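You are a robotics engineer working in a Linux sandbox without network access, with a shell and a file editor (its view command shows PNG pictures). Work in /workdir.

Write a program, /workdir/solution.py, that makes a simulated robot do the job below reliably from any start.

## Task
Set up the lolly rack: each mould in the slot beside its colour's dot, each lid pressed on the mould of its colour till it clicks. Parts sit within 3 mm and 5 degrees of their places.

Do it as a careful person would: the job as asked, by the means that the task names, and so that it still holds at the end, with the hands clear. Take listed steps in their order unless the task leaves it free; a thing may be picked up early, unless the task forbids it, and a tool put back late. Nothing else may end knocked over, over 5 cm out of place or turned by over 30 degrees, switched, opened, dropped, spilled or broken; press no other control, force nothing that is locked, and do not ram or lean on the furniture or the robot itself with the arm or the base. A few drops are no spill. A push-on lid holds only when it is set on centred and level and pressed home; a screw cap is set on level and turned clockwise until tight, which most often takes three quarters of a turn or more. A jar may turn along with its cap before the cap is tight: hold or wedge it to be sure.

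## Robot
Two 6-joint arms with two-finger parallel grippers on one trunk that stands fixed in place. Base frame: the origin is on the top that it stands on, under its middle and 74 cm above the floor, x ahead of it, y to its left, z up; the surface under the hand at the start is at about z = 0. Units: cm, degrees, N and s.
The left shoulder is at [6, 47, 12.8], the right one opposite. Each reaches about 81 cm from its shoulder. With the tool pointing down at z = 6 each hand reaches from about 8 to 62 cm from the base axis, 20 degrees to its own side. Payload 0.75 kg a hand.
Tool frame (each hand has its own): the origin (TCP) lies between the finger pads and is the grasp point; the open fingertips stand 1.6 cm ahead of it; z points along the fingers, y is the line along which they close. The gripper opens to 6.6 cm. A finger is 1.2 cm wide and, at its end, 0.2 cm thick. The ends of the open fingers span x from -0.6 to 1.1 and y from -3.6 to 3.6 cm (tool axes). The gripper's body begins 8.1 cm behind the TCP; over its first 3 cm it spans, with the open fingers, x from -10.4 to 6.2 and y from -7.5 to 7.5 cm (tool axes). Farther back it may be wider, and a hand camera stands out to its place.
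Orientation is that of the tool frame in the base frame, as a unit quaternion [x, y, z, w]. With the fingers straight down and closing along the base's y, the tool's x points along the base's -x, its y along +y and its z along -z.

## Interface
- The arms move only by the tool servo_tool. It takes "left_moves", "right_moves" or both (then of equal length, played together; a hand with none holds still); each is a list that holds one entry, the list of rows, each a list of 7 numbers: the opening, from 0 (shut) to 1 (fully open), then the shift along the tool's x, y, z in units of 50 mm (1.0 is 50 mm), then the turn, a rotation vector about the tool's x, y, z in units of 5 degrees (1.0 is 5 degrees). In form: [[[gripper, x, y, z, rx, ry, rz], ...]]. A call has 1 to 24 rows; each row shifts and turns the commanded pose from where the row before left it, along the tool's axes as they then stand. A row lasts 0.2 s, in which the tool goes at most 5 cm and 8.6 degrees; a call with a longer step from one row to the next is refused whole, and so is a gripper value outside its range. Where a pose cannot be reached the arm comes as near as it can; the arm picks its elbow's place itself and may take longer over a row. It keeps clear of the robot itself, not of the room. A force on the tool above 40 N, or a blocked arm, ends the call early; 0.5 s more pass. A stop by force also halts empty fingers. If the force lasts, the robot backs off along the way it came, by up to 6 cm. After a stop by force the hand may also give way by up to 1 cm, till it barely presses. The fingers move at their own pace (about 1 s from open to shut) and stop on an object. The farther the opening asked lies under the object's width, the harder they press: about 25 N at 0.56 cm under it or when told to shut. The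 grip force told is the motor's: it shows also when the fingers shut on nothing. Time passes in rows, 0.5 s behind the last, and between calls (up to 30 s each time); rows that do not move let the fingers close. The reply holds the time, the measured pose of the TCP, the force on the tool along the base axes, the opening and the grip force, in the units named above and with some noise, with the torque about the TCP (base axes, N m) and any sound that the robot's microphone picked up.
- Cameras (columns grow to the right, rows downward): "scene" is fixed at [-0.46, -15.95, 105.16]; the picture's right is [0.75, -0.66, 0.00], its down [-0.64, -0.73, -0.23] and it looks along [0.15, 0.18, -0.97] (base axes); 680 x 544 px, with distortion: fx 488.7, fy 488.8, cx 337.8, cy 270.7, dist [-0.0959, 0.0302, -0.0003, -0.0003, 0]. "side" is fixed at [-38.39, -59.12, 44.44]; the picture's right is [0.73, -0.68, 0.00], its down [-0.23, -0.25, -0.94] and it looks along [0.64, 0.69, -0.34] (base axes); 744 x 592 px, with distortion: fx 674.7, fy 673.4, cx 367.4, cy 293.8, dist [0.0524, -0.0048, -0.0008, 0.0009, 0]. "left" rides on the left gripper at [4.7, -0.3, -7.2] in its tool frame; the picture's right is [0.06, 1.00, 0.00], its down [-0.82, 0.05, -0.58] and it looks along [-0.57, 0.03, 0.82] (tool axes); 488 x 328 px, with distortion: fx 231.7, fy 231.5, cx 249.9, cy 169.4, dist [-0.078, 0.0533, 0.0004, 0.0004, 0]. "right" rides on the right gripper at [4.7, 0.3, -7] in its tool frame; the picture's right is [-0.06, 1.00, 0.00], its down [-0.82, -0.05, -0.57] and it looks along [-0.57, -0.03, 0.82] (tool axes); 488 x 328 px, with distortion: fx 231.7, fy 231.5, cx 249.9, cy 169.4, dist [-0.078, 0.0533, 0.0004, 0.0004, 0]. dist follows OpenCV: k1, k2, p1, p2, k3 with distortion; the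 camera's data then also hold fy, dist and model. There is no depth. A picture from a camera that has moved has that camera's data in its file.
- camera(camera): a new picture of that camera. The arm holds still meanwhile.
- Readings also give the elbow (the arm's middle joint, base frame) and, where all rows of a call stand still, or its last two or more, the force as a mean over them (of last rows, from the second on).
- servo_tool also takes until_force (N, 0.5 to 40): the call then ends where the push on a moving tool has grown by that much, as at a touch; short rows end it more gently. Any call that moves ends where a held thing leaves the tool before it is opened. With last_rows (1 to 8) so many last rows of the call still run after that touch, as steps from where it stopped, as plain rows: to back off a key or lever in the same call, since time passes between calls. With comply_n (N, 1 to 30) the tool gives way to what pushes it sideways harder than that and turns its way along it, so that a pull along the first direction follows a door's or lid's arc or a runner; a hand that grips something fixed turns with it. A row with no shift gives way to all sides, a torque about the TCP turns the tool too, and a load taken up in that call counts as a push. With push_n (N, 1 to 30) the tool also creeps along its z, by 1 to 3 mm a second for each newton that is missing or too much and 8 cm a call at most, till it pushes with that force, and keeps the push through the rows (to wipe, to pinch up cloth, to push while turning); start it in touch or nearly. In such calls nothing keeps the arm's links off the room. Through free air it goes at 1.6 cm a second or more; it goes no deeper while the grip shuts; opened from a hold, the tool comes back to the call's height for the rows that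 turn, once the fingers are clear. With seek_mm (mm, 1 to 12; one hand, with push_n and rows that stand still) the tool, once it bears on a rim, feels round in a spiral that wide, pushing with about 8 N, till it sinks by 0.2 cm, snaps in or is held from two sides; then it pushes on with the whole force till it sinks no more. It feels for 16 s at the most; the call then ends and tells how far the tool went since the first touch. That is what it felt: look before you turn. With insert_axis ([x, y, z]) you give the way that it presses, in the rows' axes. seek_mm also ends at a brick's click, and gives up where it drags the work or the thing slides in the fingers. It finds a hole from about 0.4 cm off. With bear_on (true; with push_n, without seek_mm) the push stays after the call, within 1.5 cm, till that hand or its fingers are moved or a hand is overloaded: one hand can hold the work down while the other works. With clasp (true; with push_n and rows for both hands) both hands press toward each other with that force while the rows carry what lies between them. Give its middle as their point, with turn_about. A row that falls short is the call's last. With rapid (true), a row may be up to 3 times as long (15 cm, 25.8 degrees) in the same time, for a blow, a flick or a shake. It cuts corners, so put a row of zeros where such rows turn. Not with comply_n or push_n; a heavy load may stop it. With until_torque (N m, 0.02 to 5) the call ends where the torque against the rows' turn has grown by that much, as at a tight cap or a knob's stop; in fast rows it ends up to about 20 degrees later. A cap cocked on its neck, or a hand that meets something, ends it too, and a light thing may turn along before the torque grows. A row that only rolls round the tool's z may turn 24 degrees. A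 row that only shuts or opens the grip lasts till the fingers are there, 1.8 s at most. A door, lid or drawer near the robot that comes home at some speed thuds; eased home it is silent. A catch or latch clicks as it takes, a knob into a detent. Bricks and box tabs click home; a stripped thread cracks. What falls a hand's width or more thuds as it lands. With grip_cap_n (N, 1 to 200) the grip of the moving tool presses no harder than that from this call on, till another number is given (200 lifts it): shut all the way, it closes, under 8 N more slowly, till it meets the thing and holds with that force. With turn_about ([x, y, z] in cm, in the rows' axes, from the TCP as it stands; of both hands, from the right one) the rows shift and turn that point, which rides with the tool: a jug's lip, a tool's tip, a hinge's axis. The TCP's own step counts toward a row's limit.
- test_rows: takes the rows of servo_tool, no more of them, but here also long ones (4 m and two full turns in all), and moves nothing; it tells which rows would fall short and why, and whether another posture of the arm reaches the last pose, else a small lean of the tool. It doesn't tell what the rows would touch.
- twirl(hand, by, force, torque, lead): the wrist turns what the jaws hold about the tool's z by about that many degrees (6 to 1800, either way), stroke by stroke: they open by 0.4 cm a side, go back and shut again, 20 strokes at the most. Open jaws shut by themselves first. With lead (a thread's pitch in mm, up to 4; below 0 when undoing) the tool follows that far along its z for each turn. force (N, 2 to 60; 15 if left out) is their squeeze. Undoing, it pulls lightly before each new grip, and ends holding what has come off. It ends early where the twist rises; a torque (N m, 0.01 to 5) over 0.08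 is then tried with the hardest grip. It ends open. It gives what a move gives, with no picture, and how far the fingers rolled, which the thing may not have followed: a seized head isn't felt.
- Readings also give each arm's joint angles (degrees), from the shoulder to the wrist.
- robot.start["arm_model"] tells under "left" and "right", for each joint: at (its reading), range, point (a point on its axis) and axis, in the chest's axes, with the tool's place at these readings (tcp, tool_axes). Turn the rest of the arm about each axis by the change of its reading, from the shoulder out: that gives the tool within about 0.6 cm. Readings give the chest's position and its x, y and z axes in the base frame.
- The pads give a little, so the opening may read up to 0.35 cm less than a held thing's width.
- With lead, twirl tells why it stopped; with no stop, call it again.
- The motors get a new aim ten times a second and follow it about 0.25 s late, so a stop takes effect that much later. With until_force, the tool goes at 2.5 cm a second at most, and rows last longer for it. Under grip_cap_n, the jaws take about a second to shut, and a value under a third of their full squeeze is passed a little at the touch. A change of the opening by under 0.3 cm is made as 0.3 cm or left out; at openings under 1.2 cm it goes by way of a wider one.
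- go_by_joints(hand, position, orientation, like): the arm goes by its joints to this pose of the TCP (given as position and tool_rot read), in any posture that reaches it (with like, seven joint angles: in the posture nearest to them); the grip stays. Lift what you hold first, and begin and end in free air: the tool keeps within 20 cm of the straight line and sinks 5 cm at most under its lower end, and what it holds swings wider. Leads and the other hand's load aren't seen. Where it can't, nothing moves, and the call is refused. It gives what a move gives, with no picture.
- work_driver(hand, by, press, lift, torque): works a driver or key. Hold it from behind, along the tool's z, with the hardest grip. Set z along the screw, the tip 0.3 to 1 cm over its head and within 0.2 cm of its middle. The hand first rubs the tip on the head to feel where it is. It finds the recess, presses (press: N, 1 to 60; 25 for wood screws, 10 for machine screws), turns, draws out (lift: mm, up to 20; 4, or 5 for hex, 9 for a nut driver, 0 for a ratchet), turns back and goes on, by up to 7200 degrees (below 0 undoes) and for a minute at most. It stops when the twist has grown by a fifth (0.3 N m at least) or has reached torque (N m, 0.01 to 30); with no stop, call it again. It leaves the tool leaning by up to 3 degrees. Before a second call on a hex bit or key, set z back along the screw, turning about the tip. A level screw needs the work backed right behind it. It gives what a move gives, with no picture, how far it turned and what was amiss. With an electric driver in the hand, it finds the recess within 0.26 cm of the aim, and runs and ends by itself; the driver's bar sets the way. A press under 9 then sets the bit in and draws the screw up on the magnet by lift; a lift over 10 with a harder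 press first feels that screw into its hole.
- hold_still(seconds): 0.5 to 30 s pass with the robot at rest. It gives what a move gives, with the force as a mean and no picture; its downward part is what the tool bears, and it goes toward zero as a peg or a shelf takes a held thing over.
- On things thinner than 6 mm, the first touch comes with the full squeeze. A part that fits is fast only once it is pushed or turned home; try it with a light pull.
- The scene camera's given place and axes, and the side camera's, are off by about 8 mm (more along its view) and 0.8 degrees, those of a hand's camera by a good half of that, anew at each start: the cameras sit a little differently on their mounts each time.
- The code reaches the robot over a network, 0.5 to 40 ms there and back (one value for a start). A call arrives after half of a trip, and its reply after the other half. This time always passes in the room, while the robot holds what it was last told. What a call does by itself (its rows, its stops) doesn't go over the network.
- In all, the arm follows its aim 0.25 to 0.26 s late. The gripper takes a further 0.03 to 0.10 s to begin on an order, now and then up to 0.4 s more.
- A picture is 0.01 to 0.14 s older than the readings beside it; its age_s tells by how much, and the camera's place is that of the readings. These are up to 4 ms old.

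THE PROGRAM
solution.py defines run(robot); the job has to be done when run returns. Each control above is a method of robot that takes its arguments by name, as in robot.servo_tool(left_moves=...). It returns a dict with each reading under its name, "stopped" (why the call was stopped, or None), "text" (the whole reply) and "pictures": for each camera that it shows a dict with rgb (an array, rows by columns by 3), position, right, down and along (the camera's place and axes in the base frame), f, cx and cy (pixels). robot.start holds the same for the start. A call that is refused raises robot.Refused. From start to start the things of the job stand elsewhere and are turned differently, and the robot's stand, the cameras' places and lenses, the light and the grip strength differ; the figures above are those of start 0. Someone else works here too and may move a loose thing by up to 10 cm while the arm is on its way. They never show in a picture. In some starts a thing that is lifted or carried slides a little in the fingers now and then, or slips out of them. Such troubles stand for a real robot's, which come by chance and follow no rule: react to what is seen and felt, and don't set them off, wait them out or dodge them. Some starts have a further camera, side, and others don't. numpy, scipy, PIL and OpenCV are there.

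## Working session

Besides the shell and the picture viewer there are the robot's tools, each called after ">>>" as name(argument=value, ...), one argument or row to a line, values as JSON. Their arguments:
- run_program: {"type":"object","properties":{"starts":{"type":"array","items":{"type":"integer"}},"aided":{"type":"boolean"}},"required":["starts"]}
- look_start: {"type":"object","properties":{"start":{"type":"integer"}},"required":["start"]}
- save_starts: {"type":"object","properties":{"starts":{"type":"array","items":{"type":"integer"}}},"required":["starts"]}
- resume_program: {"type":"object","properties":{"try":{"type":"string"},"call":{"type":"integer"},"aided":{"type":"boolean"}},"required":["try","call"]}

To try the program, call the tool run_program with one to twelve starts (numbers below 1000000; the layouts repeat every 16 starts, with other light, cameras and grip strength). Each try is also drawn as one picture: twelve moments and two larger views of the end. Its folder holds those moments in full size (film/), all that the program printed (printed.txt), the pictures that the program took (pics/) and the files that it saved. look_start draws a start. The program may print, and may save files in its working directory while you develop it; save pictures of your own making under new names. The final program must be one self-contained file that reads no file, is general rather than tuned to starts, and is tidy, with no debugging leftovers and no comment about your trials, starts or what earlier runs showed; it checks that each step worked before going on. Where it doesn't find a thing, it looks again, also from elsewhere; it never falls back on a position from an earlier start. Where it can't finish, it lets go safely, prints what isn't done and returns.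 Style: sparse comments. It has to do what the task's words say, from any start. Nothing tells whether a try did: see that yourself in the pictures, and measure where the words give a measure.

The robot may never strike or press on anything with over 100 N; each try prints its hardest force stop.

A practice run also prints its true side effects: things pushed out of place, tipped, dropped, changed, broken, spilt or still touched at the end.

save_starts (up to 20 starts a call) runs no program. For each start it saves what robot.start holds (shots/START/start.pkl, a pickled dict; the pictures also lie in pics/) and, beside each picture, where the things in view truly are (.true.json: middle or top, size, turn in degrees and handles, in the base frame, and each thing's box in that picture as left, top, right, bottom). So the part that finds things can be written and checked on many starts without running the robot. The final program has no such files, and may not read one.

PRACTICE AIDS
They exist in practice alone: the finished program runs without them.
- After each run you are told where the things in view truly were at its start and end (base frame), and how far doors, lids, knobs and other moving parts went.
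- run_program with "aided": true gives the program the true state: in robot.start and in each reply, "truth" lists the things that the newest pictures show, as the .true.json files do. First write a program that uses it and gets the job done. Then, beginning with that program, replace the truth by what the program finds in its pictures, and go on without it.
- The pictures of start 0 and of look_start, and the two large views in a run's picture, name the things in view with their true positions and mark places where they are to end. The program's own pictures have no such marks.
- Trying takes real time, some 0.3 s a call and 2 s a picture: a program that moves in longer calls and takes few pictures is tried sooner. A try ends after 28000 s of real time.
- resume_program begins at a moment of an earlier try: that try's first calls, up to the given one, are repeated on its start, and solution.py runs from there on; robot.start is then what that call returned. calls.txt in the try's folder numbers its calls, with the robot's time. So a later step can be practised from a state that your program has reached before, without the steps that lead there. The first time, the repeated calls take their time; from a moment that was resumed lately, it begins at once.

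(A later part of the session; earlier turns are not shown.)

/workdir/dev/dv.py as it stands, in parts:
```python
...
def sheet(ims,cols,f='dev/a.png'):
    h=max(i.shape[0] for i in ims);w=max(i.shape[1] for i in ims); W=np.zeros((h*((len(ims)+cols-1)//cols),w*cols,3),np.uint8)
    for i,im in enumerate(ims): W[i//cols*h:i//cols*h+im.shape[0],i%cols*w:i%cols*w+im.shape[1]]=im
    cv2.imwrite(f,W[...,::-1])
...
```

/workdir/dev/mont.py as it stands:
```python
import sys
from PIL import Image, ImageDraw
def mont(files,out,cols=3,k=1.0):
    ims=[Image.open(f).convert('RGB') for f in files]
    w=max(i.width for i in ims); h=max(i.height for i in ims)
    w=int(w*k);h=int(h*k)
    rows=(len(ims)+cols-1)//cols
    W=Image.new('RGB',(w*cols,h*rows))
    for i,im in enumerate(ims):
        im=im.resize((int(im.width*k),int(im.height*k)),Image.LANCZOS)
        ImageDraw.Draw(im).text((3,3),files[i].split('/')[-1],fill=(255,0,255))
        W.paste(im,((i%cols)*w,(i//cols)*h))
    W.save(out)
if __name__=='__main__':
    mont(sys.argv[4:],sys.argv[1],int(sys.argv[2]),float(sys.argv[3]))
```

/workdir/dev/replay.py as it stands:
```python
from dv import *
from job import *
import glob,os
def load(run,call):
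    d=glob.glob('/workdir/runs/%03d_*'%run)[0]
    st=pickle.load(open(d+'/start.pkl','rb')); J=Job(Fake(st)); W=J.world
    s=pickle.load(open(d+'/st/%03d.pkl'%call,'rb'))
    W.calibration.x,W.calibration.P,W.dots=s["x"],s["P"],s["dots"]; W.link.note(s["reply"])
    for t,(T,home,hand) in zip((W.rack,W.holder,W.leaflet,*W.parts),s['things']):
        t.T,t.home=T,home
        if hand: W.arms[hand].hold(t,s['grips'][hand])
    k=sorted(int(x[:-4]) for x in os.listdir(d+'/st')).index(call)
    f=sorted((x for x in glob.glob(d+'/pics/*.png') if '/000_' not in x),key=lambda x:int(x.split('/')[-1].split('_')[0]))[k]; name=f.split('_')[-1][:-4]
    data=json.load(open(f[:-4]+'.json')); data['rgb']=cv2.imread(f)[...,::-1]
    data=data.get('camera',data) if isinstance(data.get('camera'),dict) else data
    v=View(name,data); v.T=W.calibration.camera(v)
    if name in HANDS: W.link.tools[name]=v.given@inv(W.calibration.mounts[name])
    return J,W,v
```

```bash
cd /workdir; for s in 3 0; do echo == $s; grep -E "Setback|MOVED|STOPPED|plan|in place|While|no way|heard|shut" runs/014_start$s/printed.txt | cut -c1-150; done
```

```text
== 3
[36 81s] plan blue mould pick L Hy0 > fit
[38 93s] plan blue mould pick L Hy0 > fit
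[46 101s]    shut 2.64
[48 104s] plan blue mould fit
The blue mould is in place.
[77 148s] plan green mould pick L Hy0 > fit
[80 156s] plan green mould pick L Hy0 > fit
[88 165s]    shut 2.64
[90 168s] plan green mould fit
The green mould is in place.
[104 190s] plan yellow mould pick L Hy0 > fit
[107 196s] plan yellow mould pick L Hy0 > fit
[115 206s]    shut 2.64
[117 208s] plan yellow mould fit
The yellow mould is in place.
[135 237s] plan red mould pick L Hx0 > fit
[138 243s] plan red mould pick L Hx0 > fit
[145 251s]    shut 5.09
[147 254s] plan red mould fit
Setback with the red mould: the rack is not where it was.
[187 309s] plan red mould fit
Setback with the red mould: the rack is not where it was.
[192 320s] plan red mould fit
Setback with the red mould: it does not go home.
[217 361s] plan red mould pick L Hy0 > fit
[219 366s] plan red mould pick L Hy0 > fit
[229 375s]    shut 2.64
[231 378s] plan red mould fit
The red mould is in place.
[246 403s] plan blue lid pick R Hy0 > fit
[248 410s] plan blue lid pick R Hy0 > fit
[260 423s]    shut 1.08
[262 426s] plan blue lid fit
Setback with the blue lid: it does not line up with its seat.
[318 498s] plan blue lid fit
[356 549s]     heard: snap
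The blue lid is in place.
[362 559s] plan green lid pick R Tx90 > hand over L Hy0 > fit
[366 568s] plan green lid pick R Tx90 > hand over L Hy0 > fit
[379 581s]    shut 0.86
[381 584s] plan green lid hand over L Hy0 > fit
[393 605s]    shut 1.08
[397 611s] plan green lid fit
[412 634s]     heard: snap
The green lid is in place.
[418 643s] plan yellow lid pick R Tx90 > hand over L Hy0 > fit
[421 649s] plan yellow lid pick R Tx90 > hand over L Hy0 > fit
[429 658s]    shut 0.86
[431 661s] plan yellow lid hand over L Hy0 > fit
[444 680s]    shut 1.08
[448 687s] plan yellow lid fit
Setback with the yellow lid: it does not line up with its seat.
[460 702s] plan yellow lid fit
Setback with the yellow lid: the rack is not where it was.
[472 724s] plan yellow lid fit
Setback with the yellow lid: the rack is not where it was.
[488 758s]    !!MOVED yellow lid [39.6, 41.7, 2.7] at 487 -> [38.8, 43.7, 1.8] 162.0 103
[490 760s] plan red lid pick R Hy21 > fit
[493 767s] plan red lid pick R Hy21 > fit
[505 779s]    shut 1.08
[507 782s] plan red lid fit
Setback with the red lid: the rack is not where it was.
While drawing back: the right arm cannot go straight there
[512 793s] plan red lid fit
Setback with the red lid: the rack is not where it was.
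While drawing back: the right arm cannot go straight there
[518 808s] plan red lid fit
Setback with the red lid: the rack is not where it was.
While drawing back: the right arm cannot go straight there
[530 836s] plan yellow lid pick L Tx90 > hand over R Hy0 > fit
[533 842s] plan yellow lid pick L Tx90 > hand over R Hy0 > fit
[544 853s]    shut 0.86
[546 856s] plan yellow lid hand over R Hy0 > fit
[577 898s]    shut 1.08
[581 906s] plan yellow lid fit
Setback with the yellow lid: it does not line up with its seat.
[630 971s] plan yellow lid fit
Setback with the yellow lid: it does not line up with its seat.
[673 1034s] plan yellow lid fit
Setback with the yellow lid: it does not line up with its seat.
[737 1126s]    !!MOVED yellow lid [39.9, -22.8, 2.5] at 736 -> [41.0, -24.1, 1.8] 44.0 103
[739 1130s] plan red lid pick R Hy21 > fit
[742 1135s] plan red lid pick R Hy21 > fit
[760 1153s]    shut 1.08
[762 1156s] plan red lid fit
Setback with the red lid: the rack is not where it was.
While drawing back: the right arm cannot go straight there
[768 1172s] plan red lid fit
Setback with the red lid: the rack is not where it was.
While drawing back: the right arm cannot go straight there
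[774 1186s] plan red lid fit
Setback with the red lid: the rack is not where it was.
While drawing back: the right arm cannot go straight there
[786 1215s] plan yellow lid pick R Tx90 > hand over L Hy0 > fit
[789 1220s] plan yellow lid pick R Tx90 > hand over L Hy0 > fit
[800 1232s]    shut 0.98
[802 1235s] plan yellow lid hand over L Hy0 > fit
[816 1256s]    shut 1.08
[820 1262s] plan yellow lid fit
Setback with the yellow lid: the rack is not where it was.
[832 1284s] plan yellow lid fit
Setback with the yellow lid: the rack is not where it was.
[844 1307s] plan yellow lid fit
Setback with the yellow lid: it does not line up with its seat.
[861 1335s] plan red lid pick R Ty90 > hand over L Hy0 > fit
[864 1340s] plan red lid pick R Ty90 > hand over L Hy0 > fit
[879 1357s]    shut 0.19
[881 1360s] plan red lid hand over L Hy0 > fit
[892 1378s]    shut 1.08
[896 1385s] plan red lid fit
[918 1418s]     heard: snap
The red lid is in place.
[924 1427s] plan yellow lid pick L Tx105 > hand over R Hy0 > fit
Setback with the yellow lid: it is not where it was.
Not in place: yellow lid.
== 0
[33 76s] plan blue mould pick L Hy0 > fit
[35 87s] plan blue mould pick L Hy0 > fit
[43 96s]    shut 2.66
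[45 99s] plan blue mould fit
The blue mould is in place.
[74 142s] plan green mould pick L Hy7 > fit
[77 151s] plan green mould pick L Hy7 > fit
[89 164s]    shut 2.67
[91 167s] plan green mould fit
Setback with the green mould: it does not line up with its seat.
[140 235s] plan green mould fit
The green mould is in place.
[161 274s] plan yellow mould pick L Hy0 > fit
[164 281s] plan yellow mould pick L Hy0 > fit
[175 292s]    shut 2.66
[177 295s] plan yellow mould fit
The yellow mould is in place.
[205 335s] plan red mould pick L Hy7 > fit
[208 342s] plan red mould pick L Hy7 > fit
[220 354s]    shut 2.66
[222 357s] plan red mould fit
The red mould is in place.
[243 391s] plan blue lid pick R Tx-90 > hand over L Hy0 > fit
[245 397s] plan blue lid pick R Tx-90 > hand over L Hy0 > fit
[255 408s]    shut 0.80
[257 411s] plan blue lid hand over L Hy0 > fit
[273 435s]    shut 1.09
[277 443s] plan blue lid fit
[316 494s]     heard: snap
The blue lid is in place.
[322 502s] plan green lid pick R Tx90 > hand over L Hy7 > fit
[325 508s] plan green lid pick R Tx90 > hand over L Hy7 > fit
[333 517s]    shut 0.82
[335 520s] plan green lid hand over L Hy7 > fit
[347 538s]    shut 1.10
[351 544s] plan green lid fit
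Setback with the green lid: the rack is not where it was.
[362 563s] plan green lid fit
Setback with the green lid: it does not line up with its seat.
While drawing back: the left arm cannot go straight there
[379 587s] plan green lid hand over R Ty90 > hand over L Hy7 > fit
[380 590s]    STOPPED stopped in row 10 (left hand): the held thing left the tool; the commanded pose is now the measured one
[380 590s]     heard: thud
Setback with the green lid: the left arm was stopped: stopped in row 10 (left hand): the held thing left the tool; the commanded pose is now the measu
[385 597s] plan yellow lid pick R Tx-120 > hand over L Hy0 > fit
[388 602s] plan yellow lid pick R Tx-120 > hand over L Hy0 > fit
[397 612s]    shut 0.90
[399 615s] plan yellow lid hand over L Hy0 > fit
[411 635s]    shut 1.10
[416 645s] plan yellow lid fit
[437 675s]     heard: snap
The yellow lid is in place.
[443 683s] plan red lid pick R Hy14 > fit
[446 690s] plan red lid pick R Hy14 > fit
[459 702s]    shut 1.09
[461 705s] plan red lid fit
Setback with the red lid: it does not line up with its seat.
[477 725s] plan red lid fit
Setback with the red lid: it does not line up with its seat.
While drawing back: the right arm cannot go straight there
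[490 743s] plan red lid fit
[531 797s]     heard: snap
The red lid is in place.
[538 808s] plan green lid pick L Tx-75 > hand over R Hy0 > fit
[541 814s] plan green lid pick L Tx-75 > hand over R Hy0 > fit
[552 826s]    shut 0.88
[554 829s] plan green lid hand over R Hy0 > fit
[577 865s]    shut 1.10
[581 874s] plan green lid fit
[608 911s]     heard: snap
The green lid is in place.
```

```bash
cd /workdir; awk -F'[][ ]' '($2>=146 && $2<=212) || ($2>=261 && $2<=318)' runs/014_start3/printed.txt | cut -c1-175
```

```text
[147 254s]    held red mould q 0.75 w 5.09 change [-0.08 -0.01  0.14 -0.21  0.41  0.04] vs Hx0 [ 0.01  0.01  0.01 -0.04  0.18 -0.03] true [28.4, 35.9, 15.4] yaw -100.0 tilt 0
[147 254s] plan red mould fit
[149 258s]    rack left True share 0.89 n 116 moved [-0.03  0.03  0.01 -0.    0.02  0.06]
[149 258s]    held red mould q 0.80 w 5.09 change [-0.05  0.03  0.13  0.29 -5.17 -0.02] vs Hx-7 [-0.12  0.04  0.14  0.26  2.01 -0.03] true [22.0, 11.3, 15.6] yaw -104.0 tilt 0
[155 267s]    settle 5 calls [-0.04  0.09 -0.28] -> [-0.01 -0.02 -0.11 -0.38 -0.06  0.01]
[156 267s]    rack left True share 0.86 n 118 moved [-0.04  0.01  0.02  0.04 -0.01  0.07]
[156 267s]    held red mould q 0.80 w 5.09 change [ 0.01 -0.   -0.02  0.3  -0.05  0.18] vs Hx-7 [-0.11  0.03  0.12  0.56  1.96  0.15] true [21.6, 11.2, 13.3] yaw -103.0 tilt 5
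[157 269s]    down z 16.8 F [-0.9  1.1 -0.8] off [-0.   -0.03  0.14 -0.19 -0.19 -0.21]
[158 270s]    down z 16.1 F [ 3.6 -0.2 10.7] off [ 0.4  -0.08  0.68 -1.03 -0.66  0.26]
[160 272s]    rack left True share 0.90 n 134 moved [ 0.01  0.03 -0.03 -0.13  0.2  -0.01]
[160 272s]    held red mould q 0.89 w 5.09 change [-0.04 -0.03 -0.09 -0.83  5.05 -0.04] vs Hx0 [-0.08  0.    0.04 -0.26  0.01  0.09] true [21.9, 11.0, 13.6] yaw -103.0 tilt 8
[164 277s]    settle 4 calls [-0.17 -0.    0.28] -> [ 0.01 -0.   -0.08 -0.24  0.23  0.04]
[165 277s]    rack left True share 0.56 n 87 moved [-0.12  0.04  0.11  0.29 -0.55  0.76]
[165 277s]    held red mould q 0.74 w 5.09 change [-0.05  0.01  0.09 -0.26 -0.83 -0.12] vs Hx0 [-0.13  0.02  0.13 -0.52 -0.82 -0.03] true [21.8, 11.2, 13.2] yaw -103.0 tilt 4
[172 288s]    settle 7 calls [ 0.3  -0.03 -0.26] -> [-0.02 -0.05 -0.16 -0.57 -0.13  0.21]
[173 288s]    rack left True share 0.88 n 127 moved [ 0.03 -0.02 -0.02 -0.07  0.16 -0.28]
[173 288s]    held red mould q 0.75 w 5.09 change [ 0.05 -0.   -0.09  0.48  1.56  0.27] vs Hx0 [-0.08  0.01  0.03 -0.04  0.74  0.24] true [21.4, 11.1, 13.3] yaw -103.0 tilt 4
[176 293s]    settle 3 calls [-0.39 -0.    0.05] -> [ 0.01 -0.01 -0.06 -0.46  0.08 -0.16]
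[177 293s]    rack left True share 0.65 n 102 moved [-0.3  -0.02  0.09  0.45 -0.88 -0.22]
[177 293s]    held red mould q 0.74 w 5.09 change [-0.02 -0.01  0.02 -0.05  0.19 -0.07] vs Hx0 [-0.09  0.01  0.06 -0.09  0.94  0.17] true [21.8, 11.1, 13.2] yaw -103.0 tilt 3
[178 295s]    settle 1 calls [ 0.18 -0.07 -0.2 ] -> [ 0.02 -0.03 -0.02 -0.31 -0.08 -0.  ]
[179 295s]    rack left True share 0.88 n 128 moved [ 0.1  -0.02 -0.02 -0.1   0.26 -0.19]
[179 295s]    held red mould q 0.75 w 5.09 change [ 0.01 -0.   -0.02  0.06 -0.06  0.06] vs Hx0 [-0.08  0.01  0.04 -0.02  0.87  0.23] true [21.5, 11.1, 13.4] yaw -103.0 tilt 2
[180 298s]    down z 16.7 F [ 0.1  1.5 -0.6] off [ 0.03  0.06  0.23 -0.47  0.    0.23]
[181 299s]    down z 16.0 F [ 2.9 -2.2 11.1] off [ 0.35 -0.08  0.79 -1.25 -0.82  0.11]
[183 301s]    rack left False share 0.53 n 71 moved [-0.16  0.01  0.03  0.03 -0.12 -0.23]
[187 309s]    rack scene True share 0.93 n 243 moved [ 0.1  -0.02 -0.01  0.02  0.13 -0.12]
[187 309s] survey rm:25,52/1 bl:9,-26/5 gl:29,-20/104 yl:18,-12/103 rl:15,-26/5 
[187 309s] plan red mould fit
[189 314s]    rack left False share 0.45 n 69 moved [-0.22  0.11  0.06 -0.23 -0.25  0.9 ]
[192 320s]    rack scene True share 1.00 n 233 moved [ 0.01 -0.   -0.01  0.02  0.13 -0.02]
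[192 320s] survey rm:25,52/0 bl:9,-26/5 gl:29,-20/104 yl:18,-12/103 rl:15,-26/5 
[192 320s] plan red mould fit
[194 324s]    rack left True share 0.58 n 90 moved [-0.32  0.13  0.03 -0.24  0.03  0.22]
[194 324s]    held red mould q 0.85 w 5.09 change [-0.1  -0.04 -0.08 -1.26  6.55 -0.27] vs Hx7 [-0.11 -0.03 -0.05 -1.27  0.43  0.03] true [21.4, 11.1, 15.9] yaw -104.0 tilt 8
[201 334s]    settle 6 calls [-0.01  0.09 -0.04] -> [-0.   -0.01 -0.07 -0.28  0.02  0.19]
[202 334s]    rack left True share 0.91 n 101 moved [ 0.21 -0.1   0.02  0.15  0.09 -0.09]
[202 334s]    held red mould q 0.82 w 5.09 change [-0.01  0.03  0.03  0.73 -0.88  0.39] vs Hx7 [-0.12  0.   -0.02 -0.54 -0.45  0.42] true [21.4, 11.2, 13.2] yaw -103.0 tilt 1
[204 337s]    settle 2 calls [-0.17 -0.03 -0.13] -> [ 0.01  0.02 -0.02  0.08  0.03 -0.11]
[205 337s]    rack left True share 0.83 n 94 moved [ 0.11 -0.04  0.    0.25  0.09 -0.1 ]
[205 337s]    held red mould q 0.80 w 5.09 change [ 0.01 -0.   -0.02 -0.35  0.28 -0.18] vs Hx7 [-0.11  0.   -0.04 -0.89 -0.17  0.25] true [21.7, 11.1, 13.3] yaw -103.0 tilt 3
[206 339s]    down z 16.7 F [-0.2  0.   1.6] off [ 0.07 -0.04  0.21 -0.37 -0.14  0.09]
[207 340s]    down z 16.0 F [ 1.6 -0.3  7.3] off [ 0.34 -0.14  0.83 -1.15 -0.98 -0.07]
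[211 351s]    down z 9.9 F [-1.5 -0.3 -0.5] off [-0.08  0.08 -0.18  0.01  0.26  0.12]
[212 353s]    down z 9.0 F [1.1 0.3 0.6] off [ 0.07 -0.07 -0.1  -0.17  0.13  0.08]
[262 426s]    held blue lid q 0.93 w 1.08 change [-0.03 -0.02 -0.02 -0.48 -0.83 -0.39] vs Hy0 [ 0.19  0.08  0.07 -0.3  -0.62 -0.32] true [9.8, -26.3, 16.3] yaw -89.0 tilt 0
[262 426s] plan blue lid fit
[264 430s]    rack right True share 0.95 n 76 moved [ 0.05  0.06 -0.03 -0.06  0.08  0.11]
[264 430s]    held blue lid q 0.82 w 1.08 change [ 0.01 -0.01  0.01  0.39  0.48  0.34] vs Hy0 [ 0.2   0.07  0.08  0.08 -0.14  0.02] true [25.7, 1.0, 16.8] yaw -104.0 tilt 1
[266 431s]    rack right True share 0.99 n 78 moved [ 0.02  0.02 -0.07 -0.17  0.19  0.13]
[266 431s]    held blue lid q 0.83 w 1.08 change [ 0.    0.    0.02 -0.03 -0.05  0.05] vs Hy0 [ 0.2   0.08  0.1   0.06 -0.2   0.06] true [26.0, 1.1, 15.5] yaw -104.0 tilt 0
[267 432s]    settle 1 calls [ 0.13  0.21 -0.34] -> [-0.13 -0.12 -0.12 -0.5   0.45 -0.19]
[268 432s]    rack right True share 0.92 n 90 moved [ 0.05  0.01 -0.01 -0.03  0.23 -0.07]
[268 432s]    held blue lid q 0.83 w 1.08 change [ 0.    0.02  0.17 -0.41  2.32 -0.12] vs Hy0 [ 0.2   0.1   0.27 -0.35  2.12 -0.05] true [25.7, 1.0, 15.8] yaw -104.0 tilt 1
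[269 434s]    settle 1 calls [-0.13  0.03 -0.28] -> [-0.    0.08  0.12 -1.89  0.98 -0.07]
[270 434s]    rack right True share 1.00 n 71 moved [ 0.02  0.03 -0.01  0.07  0.01  0.04]
[270 434s]    held blue lid q 0.84 w 1.08 change [ 0.02 -0.01 -0.13  0.32 -1.66  0.01] vs Hy0 [ 0.22  0.09  0.14 -0.03  0.47 -0.04] true [25.9, 1.2, 16.2] yaw -104.0 tilt 0
[271 436s]    down z 17.9 F [2.3 6.1 1.9] off [ 0.14  0.15 -0.76 -0.45  0.3  -0.09]
[272 438s]    down z 17.0 F [1.  2.9 0. ] off [ 0.04  0.14 -0.57 -0.39  0.05  0.09]
[273 440s]    down z 13.8 F [1.3 4.4 0.5] off [-0.05  0.1  -0.55 -0.38  0.21  0.02]
[274 440s]    rack right True share 0.90 n 74 moved [ 0.    0.03 -0.04  0.05  0.17  0.  ]
[274 440s]    held blue lid q 0.81 w 1.08 change [ 0.16  0.01  0.07 -0.15  3.   -0.06] vs Hy0 [ 0.38  0.1   0.21 -0.18  3.47 -0.1 ] true [25.9, 1.2, 9.6] yaw -104.0 tilt 0
[281 450s]    settle 7 calls [-0.06  0.06 -0.36] -> [ 0.04  0.15  0.17 -1.66  0.43  0.19]
[282 450s]    rack right True share 0.97 n 74 moved [-0.03  0.01  0.    0.01  0.1   0.07]
[282 450s]    held blue lid q 0.81 w 1.08 change [-0.12 -0.01  0.    0.12 -1.43  0.2 ] vs Hy0 [ 0.25  0.09  0.21 -0.06  2.03  0.1 ] true [26.0, 1.4, 10.2] yaw -104.0 tilt 2
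[289 459s]    settle 7 calls [0.12 0.45 0.19] -> [-0.05 -0.02 -0.09 -0.96  0.35  0.01]
[290 459s]    rack right True share 0.81 n 79 moved [-0.01  0.01 -0.02  0.07  0.18  0.06]
[290 459s]    held blue lid q 0.82 w 1.08 change [ 0.12  0.01  0.02 -0.19  2.14 -0.45] vs Hy7 [ 0.05  0.1   0.25 -0.27 -2.83 -0.34] true [25.9, 1.1, 9.9] yaw -104.0 tilt 1
[297 469s]    settle 7 calls [-0.06 -0.02 -0.04] -> [ 0.09  0.14  0.28 -1.94  0.68 -0.1 ]
[298 469s]    rack right True share 0.89 n 76 moved [-0.02  0.02 -0.02  0.05  0.09  0.06]
[298 469s]    held blue lid q 0.80 w 1.08 change [-0.14 -0.01 -0.01  0.3  -2.39  0.43] vs Hy0 [0.23 0.09 0.22 0.04 1.78 0.08] true [26.0, 1.4, 10.3] yaw -104.0 tilt 2
[299 470s]    settle 1 calls [0.17 0.45 0.35] -> [-0.01 -0.02  0.04 -0.28  0.31  0.19]
[300 470s]    rack right True share 0.92 n 78 moved [ 0.01  0.01 -0.01  0.06  0.12  0.07]
[300 470s]    held blue lid q 0.81 w 1.08 change [ 0.16  0.01  0.02 -0.31  2.82 -0.44] vs Hy7 [ 0.07  0.11  0.26 -0.28 -2.4  -0.35] true [25.9, 1.1, 10.0] yaw -103.0 tilt 2
[307 480s]    settle 7 calls [-0.03 -0.03  0.05] -> [ 0.05  0.08 -0.1  -1.8   0.55 -0.02]
[308 480s]    rack right True share 0.99 n 77 moved [-0.    0.03 -0.04  0.08  0.15  0.03]
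[308 480s]    held blue lid q 0.80 w 1.08 change [-0.11 -0.   -0.02  0.09 -2.12  0.29] vs Hy0 [ 0.28  0.1   0.21 -0.17  2.48 -0.08] true [26.0, 1.4, 9.9] yaw -104.0 tilt 3
[315 490s]    settle 7 calls [ 0.13  0.35 -0.05] -> [ 0.01  0.05  0.1  -0.1  -0.03  0.05]
[318 498s]    rack scene True share 1.00 n 206 moved [-0.01  0.    0.02 -0.    0.04 -0.03]
[318 498s] survey bl:24,-52/2 gl:29,-20/104 yl:18,-12/103 rl:15,-26/0 
[318 498s] plan blue lid fit
```

```bash
cd /workdir/runs/014_start3/ov; python3 /workdir/dev/mont.py /workdir/dev/a.png 2 0.75 147_left.jpg 149_left.jpg 160_left.jpg 165_left.jpg 183_left.jpg 189_left.jpg
```

```text
(no output)
```

View /workdir/dev/a.png

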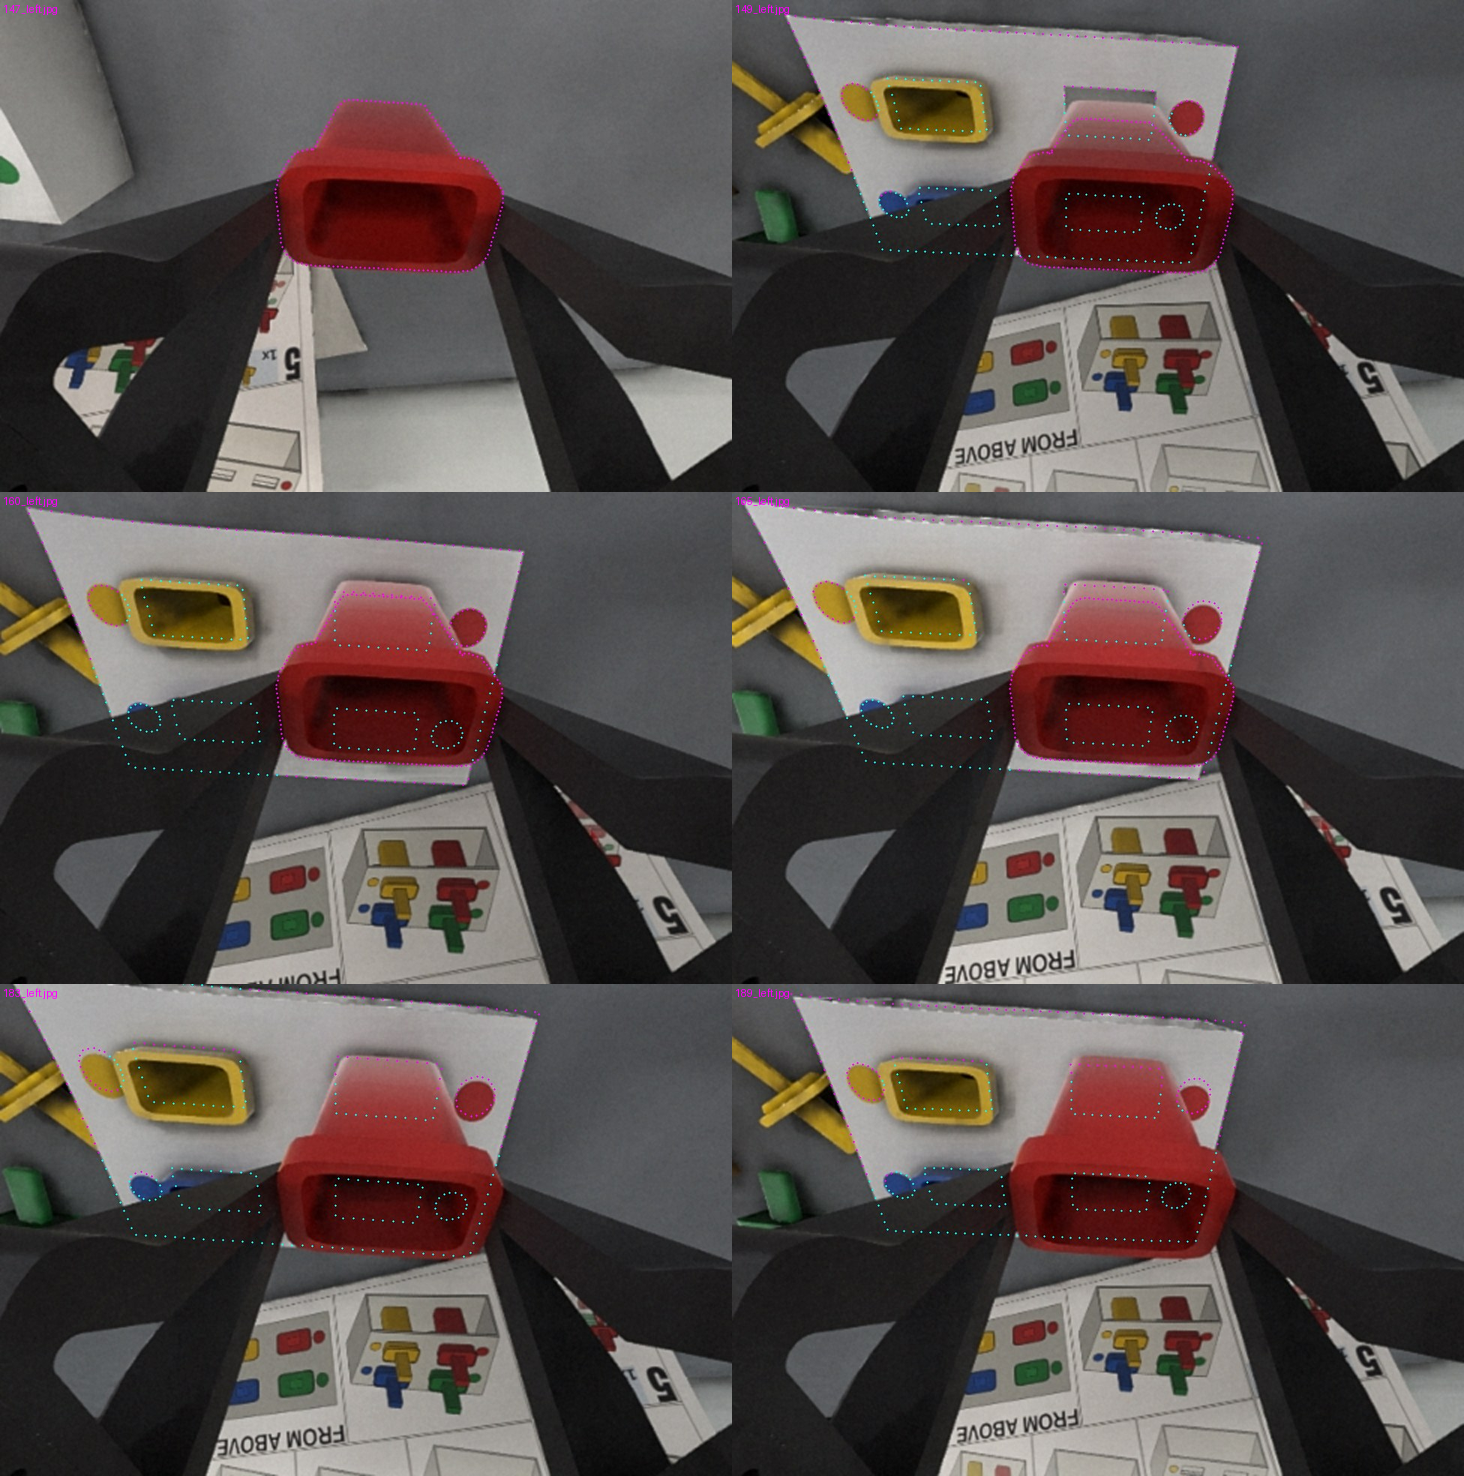

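```bash
cd /workdir/dev; sed -i 's/^def load(run,call):/def load(run,call,s="*"):/; s#/workdir/runs/%03d_\*.%run#/workdir/runs/%03d_start%s'"'"'%(run,s)#' replay.py; sed -i 's/    s=pickle.load(open(d+/    s=pickle.load(open(d+/' replay.py; cat replay.py | head -8; cat > z1.py <<'E'
from replay import *
ims=[]
for s,c in ((3,262),(3,268),(3,274),(3,397),(3,448),(3,507),(0,277),(0,581),(0,590)):
    J,W,v=load(14,c,s); a=W.arms[v.name]
    im=np.clip(v.rgb*1.5,0,255).astype(np.uint8)[35:200,180:315]
    ims.append(cv2.resize(im,None,fx=3.3,fy=3.3,interpolation=cv2.INTER_CUBIC))
sheet(ims,3,'a.png')
E
python3 z1.py
```

```text
from dv import *
from job import *
import glob,os
def load(run,call,s="*"):
    d=glob.glob('/workdir/runs/%03d_start%s'%(run,s))[0]
    st=pickle.load(open(d+'/start.pkl','rb')); J=Job(Fake(st)); W=J.world
    s=pickle.load(open(d+'/st/%03d.pkl'%call,'rb'))
    W.calibration.x,W.calibration.P,W.dots=s["x"],s["P"],s["dots"]; W.link.note(s["reply"])Traceback (most recent call last):
  File "/workdir/dev/z1.py", line 4, in <module>
    J,W,v=load(14,c,s); a=W.arms[v.name]
          ~~~~^^^^^^^^
  File "/workdir/dev/replay.py", line 7, in load
    s=pickle.load(open(d+'/st/%03d.pkl'%call,'rb'))
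                  ~~~~^^^^^^^^^^^^^^^^^^^^^^^^^^^^
FileNotFoundError: [Errno 2] No such file or directory: '/workdir/runs/014_start3/st/397.pkl'
```

View /workdir/dev/a.png

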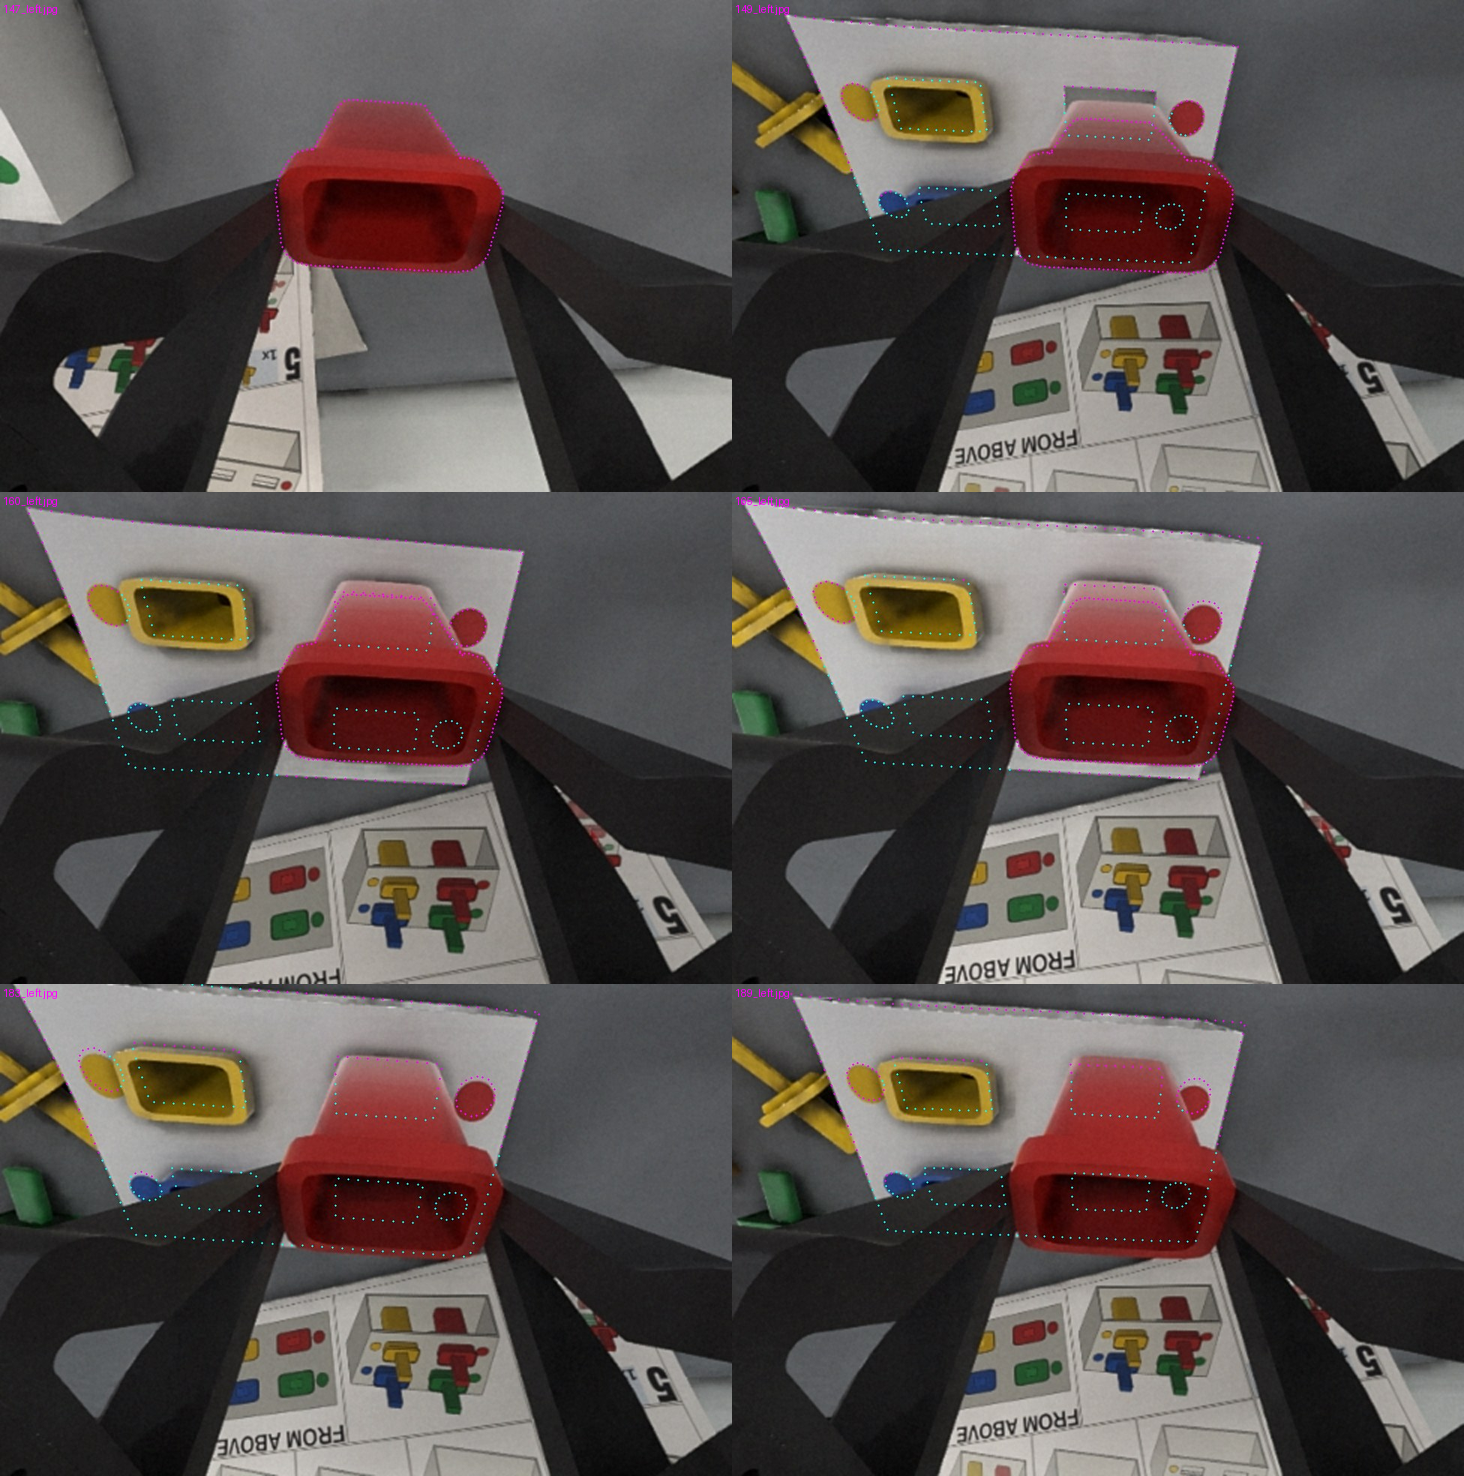

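```bash
cd /workdir/dev; cat >> replay.py <<'E'
import re
def lines(run,s,pat):
    return [(int(m[1]),l.rstrip()) for l in open('/workdir/runs/%03d_start%s/printed.txt'%(run,s)) if (m:=re.match(r'\[(\d+) ',l)) and re.search(pat,l)]
E
cat > z1.py <<'E'
from replay import *
ims=[]
for s,c in ((3,262),(3,268),(3,274),(3,400),(3,450),(3,507),(0,280),(0,583),(0,590)):
    c=min((k for k,l in lines(14,s,'held .* lid')),key=lambda k:abs(k-c)); print(s,c)
    J,W,v=load(14,c,s); a=W.arms[v.name]
    im=np.clip(v.rgb*1.5,0,255).astype(np.uint8)[35:200,180:315]
    ims.append(cv2.resize(im,None,fx=3.3,fy=3.3,interpolation=cv2.INTER_CUBIC))
sheet(ims,3,'a.png')
E
python3 z1.py
```

```text
3 262
3 268
3 274
3 399
3 450
3 507
0 279
0 583
0 590
```

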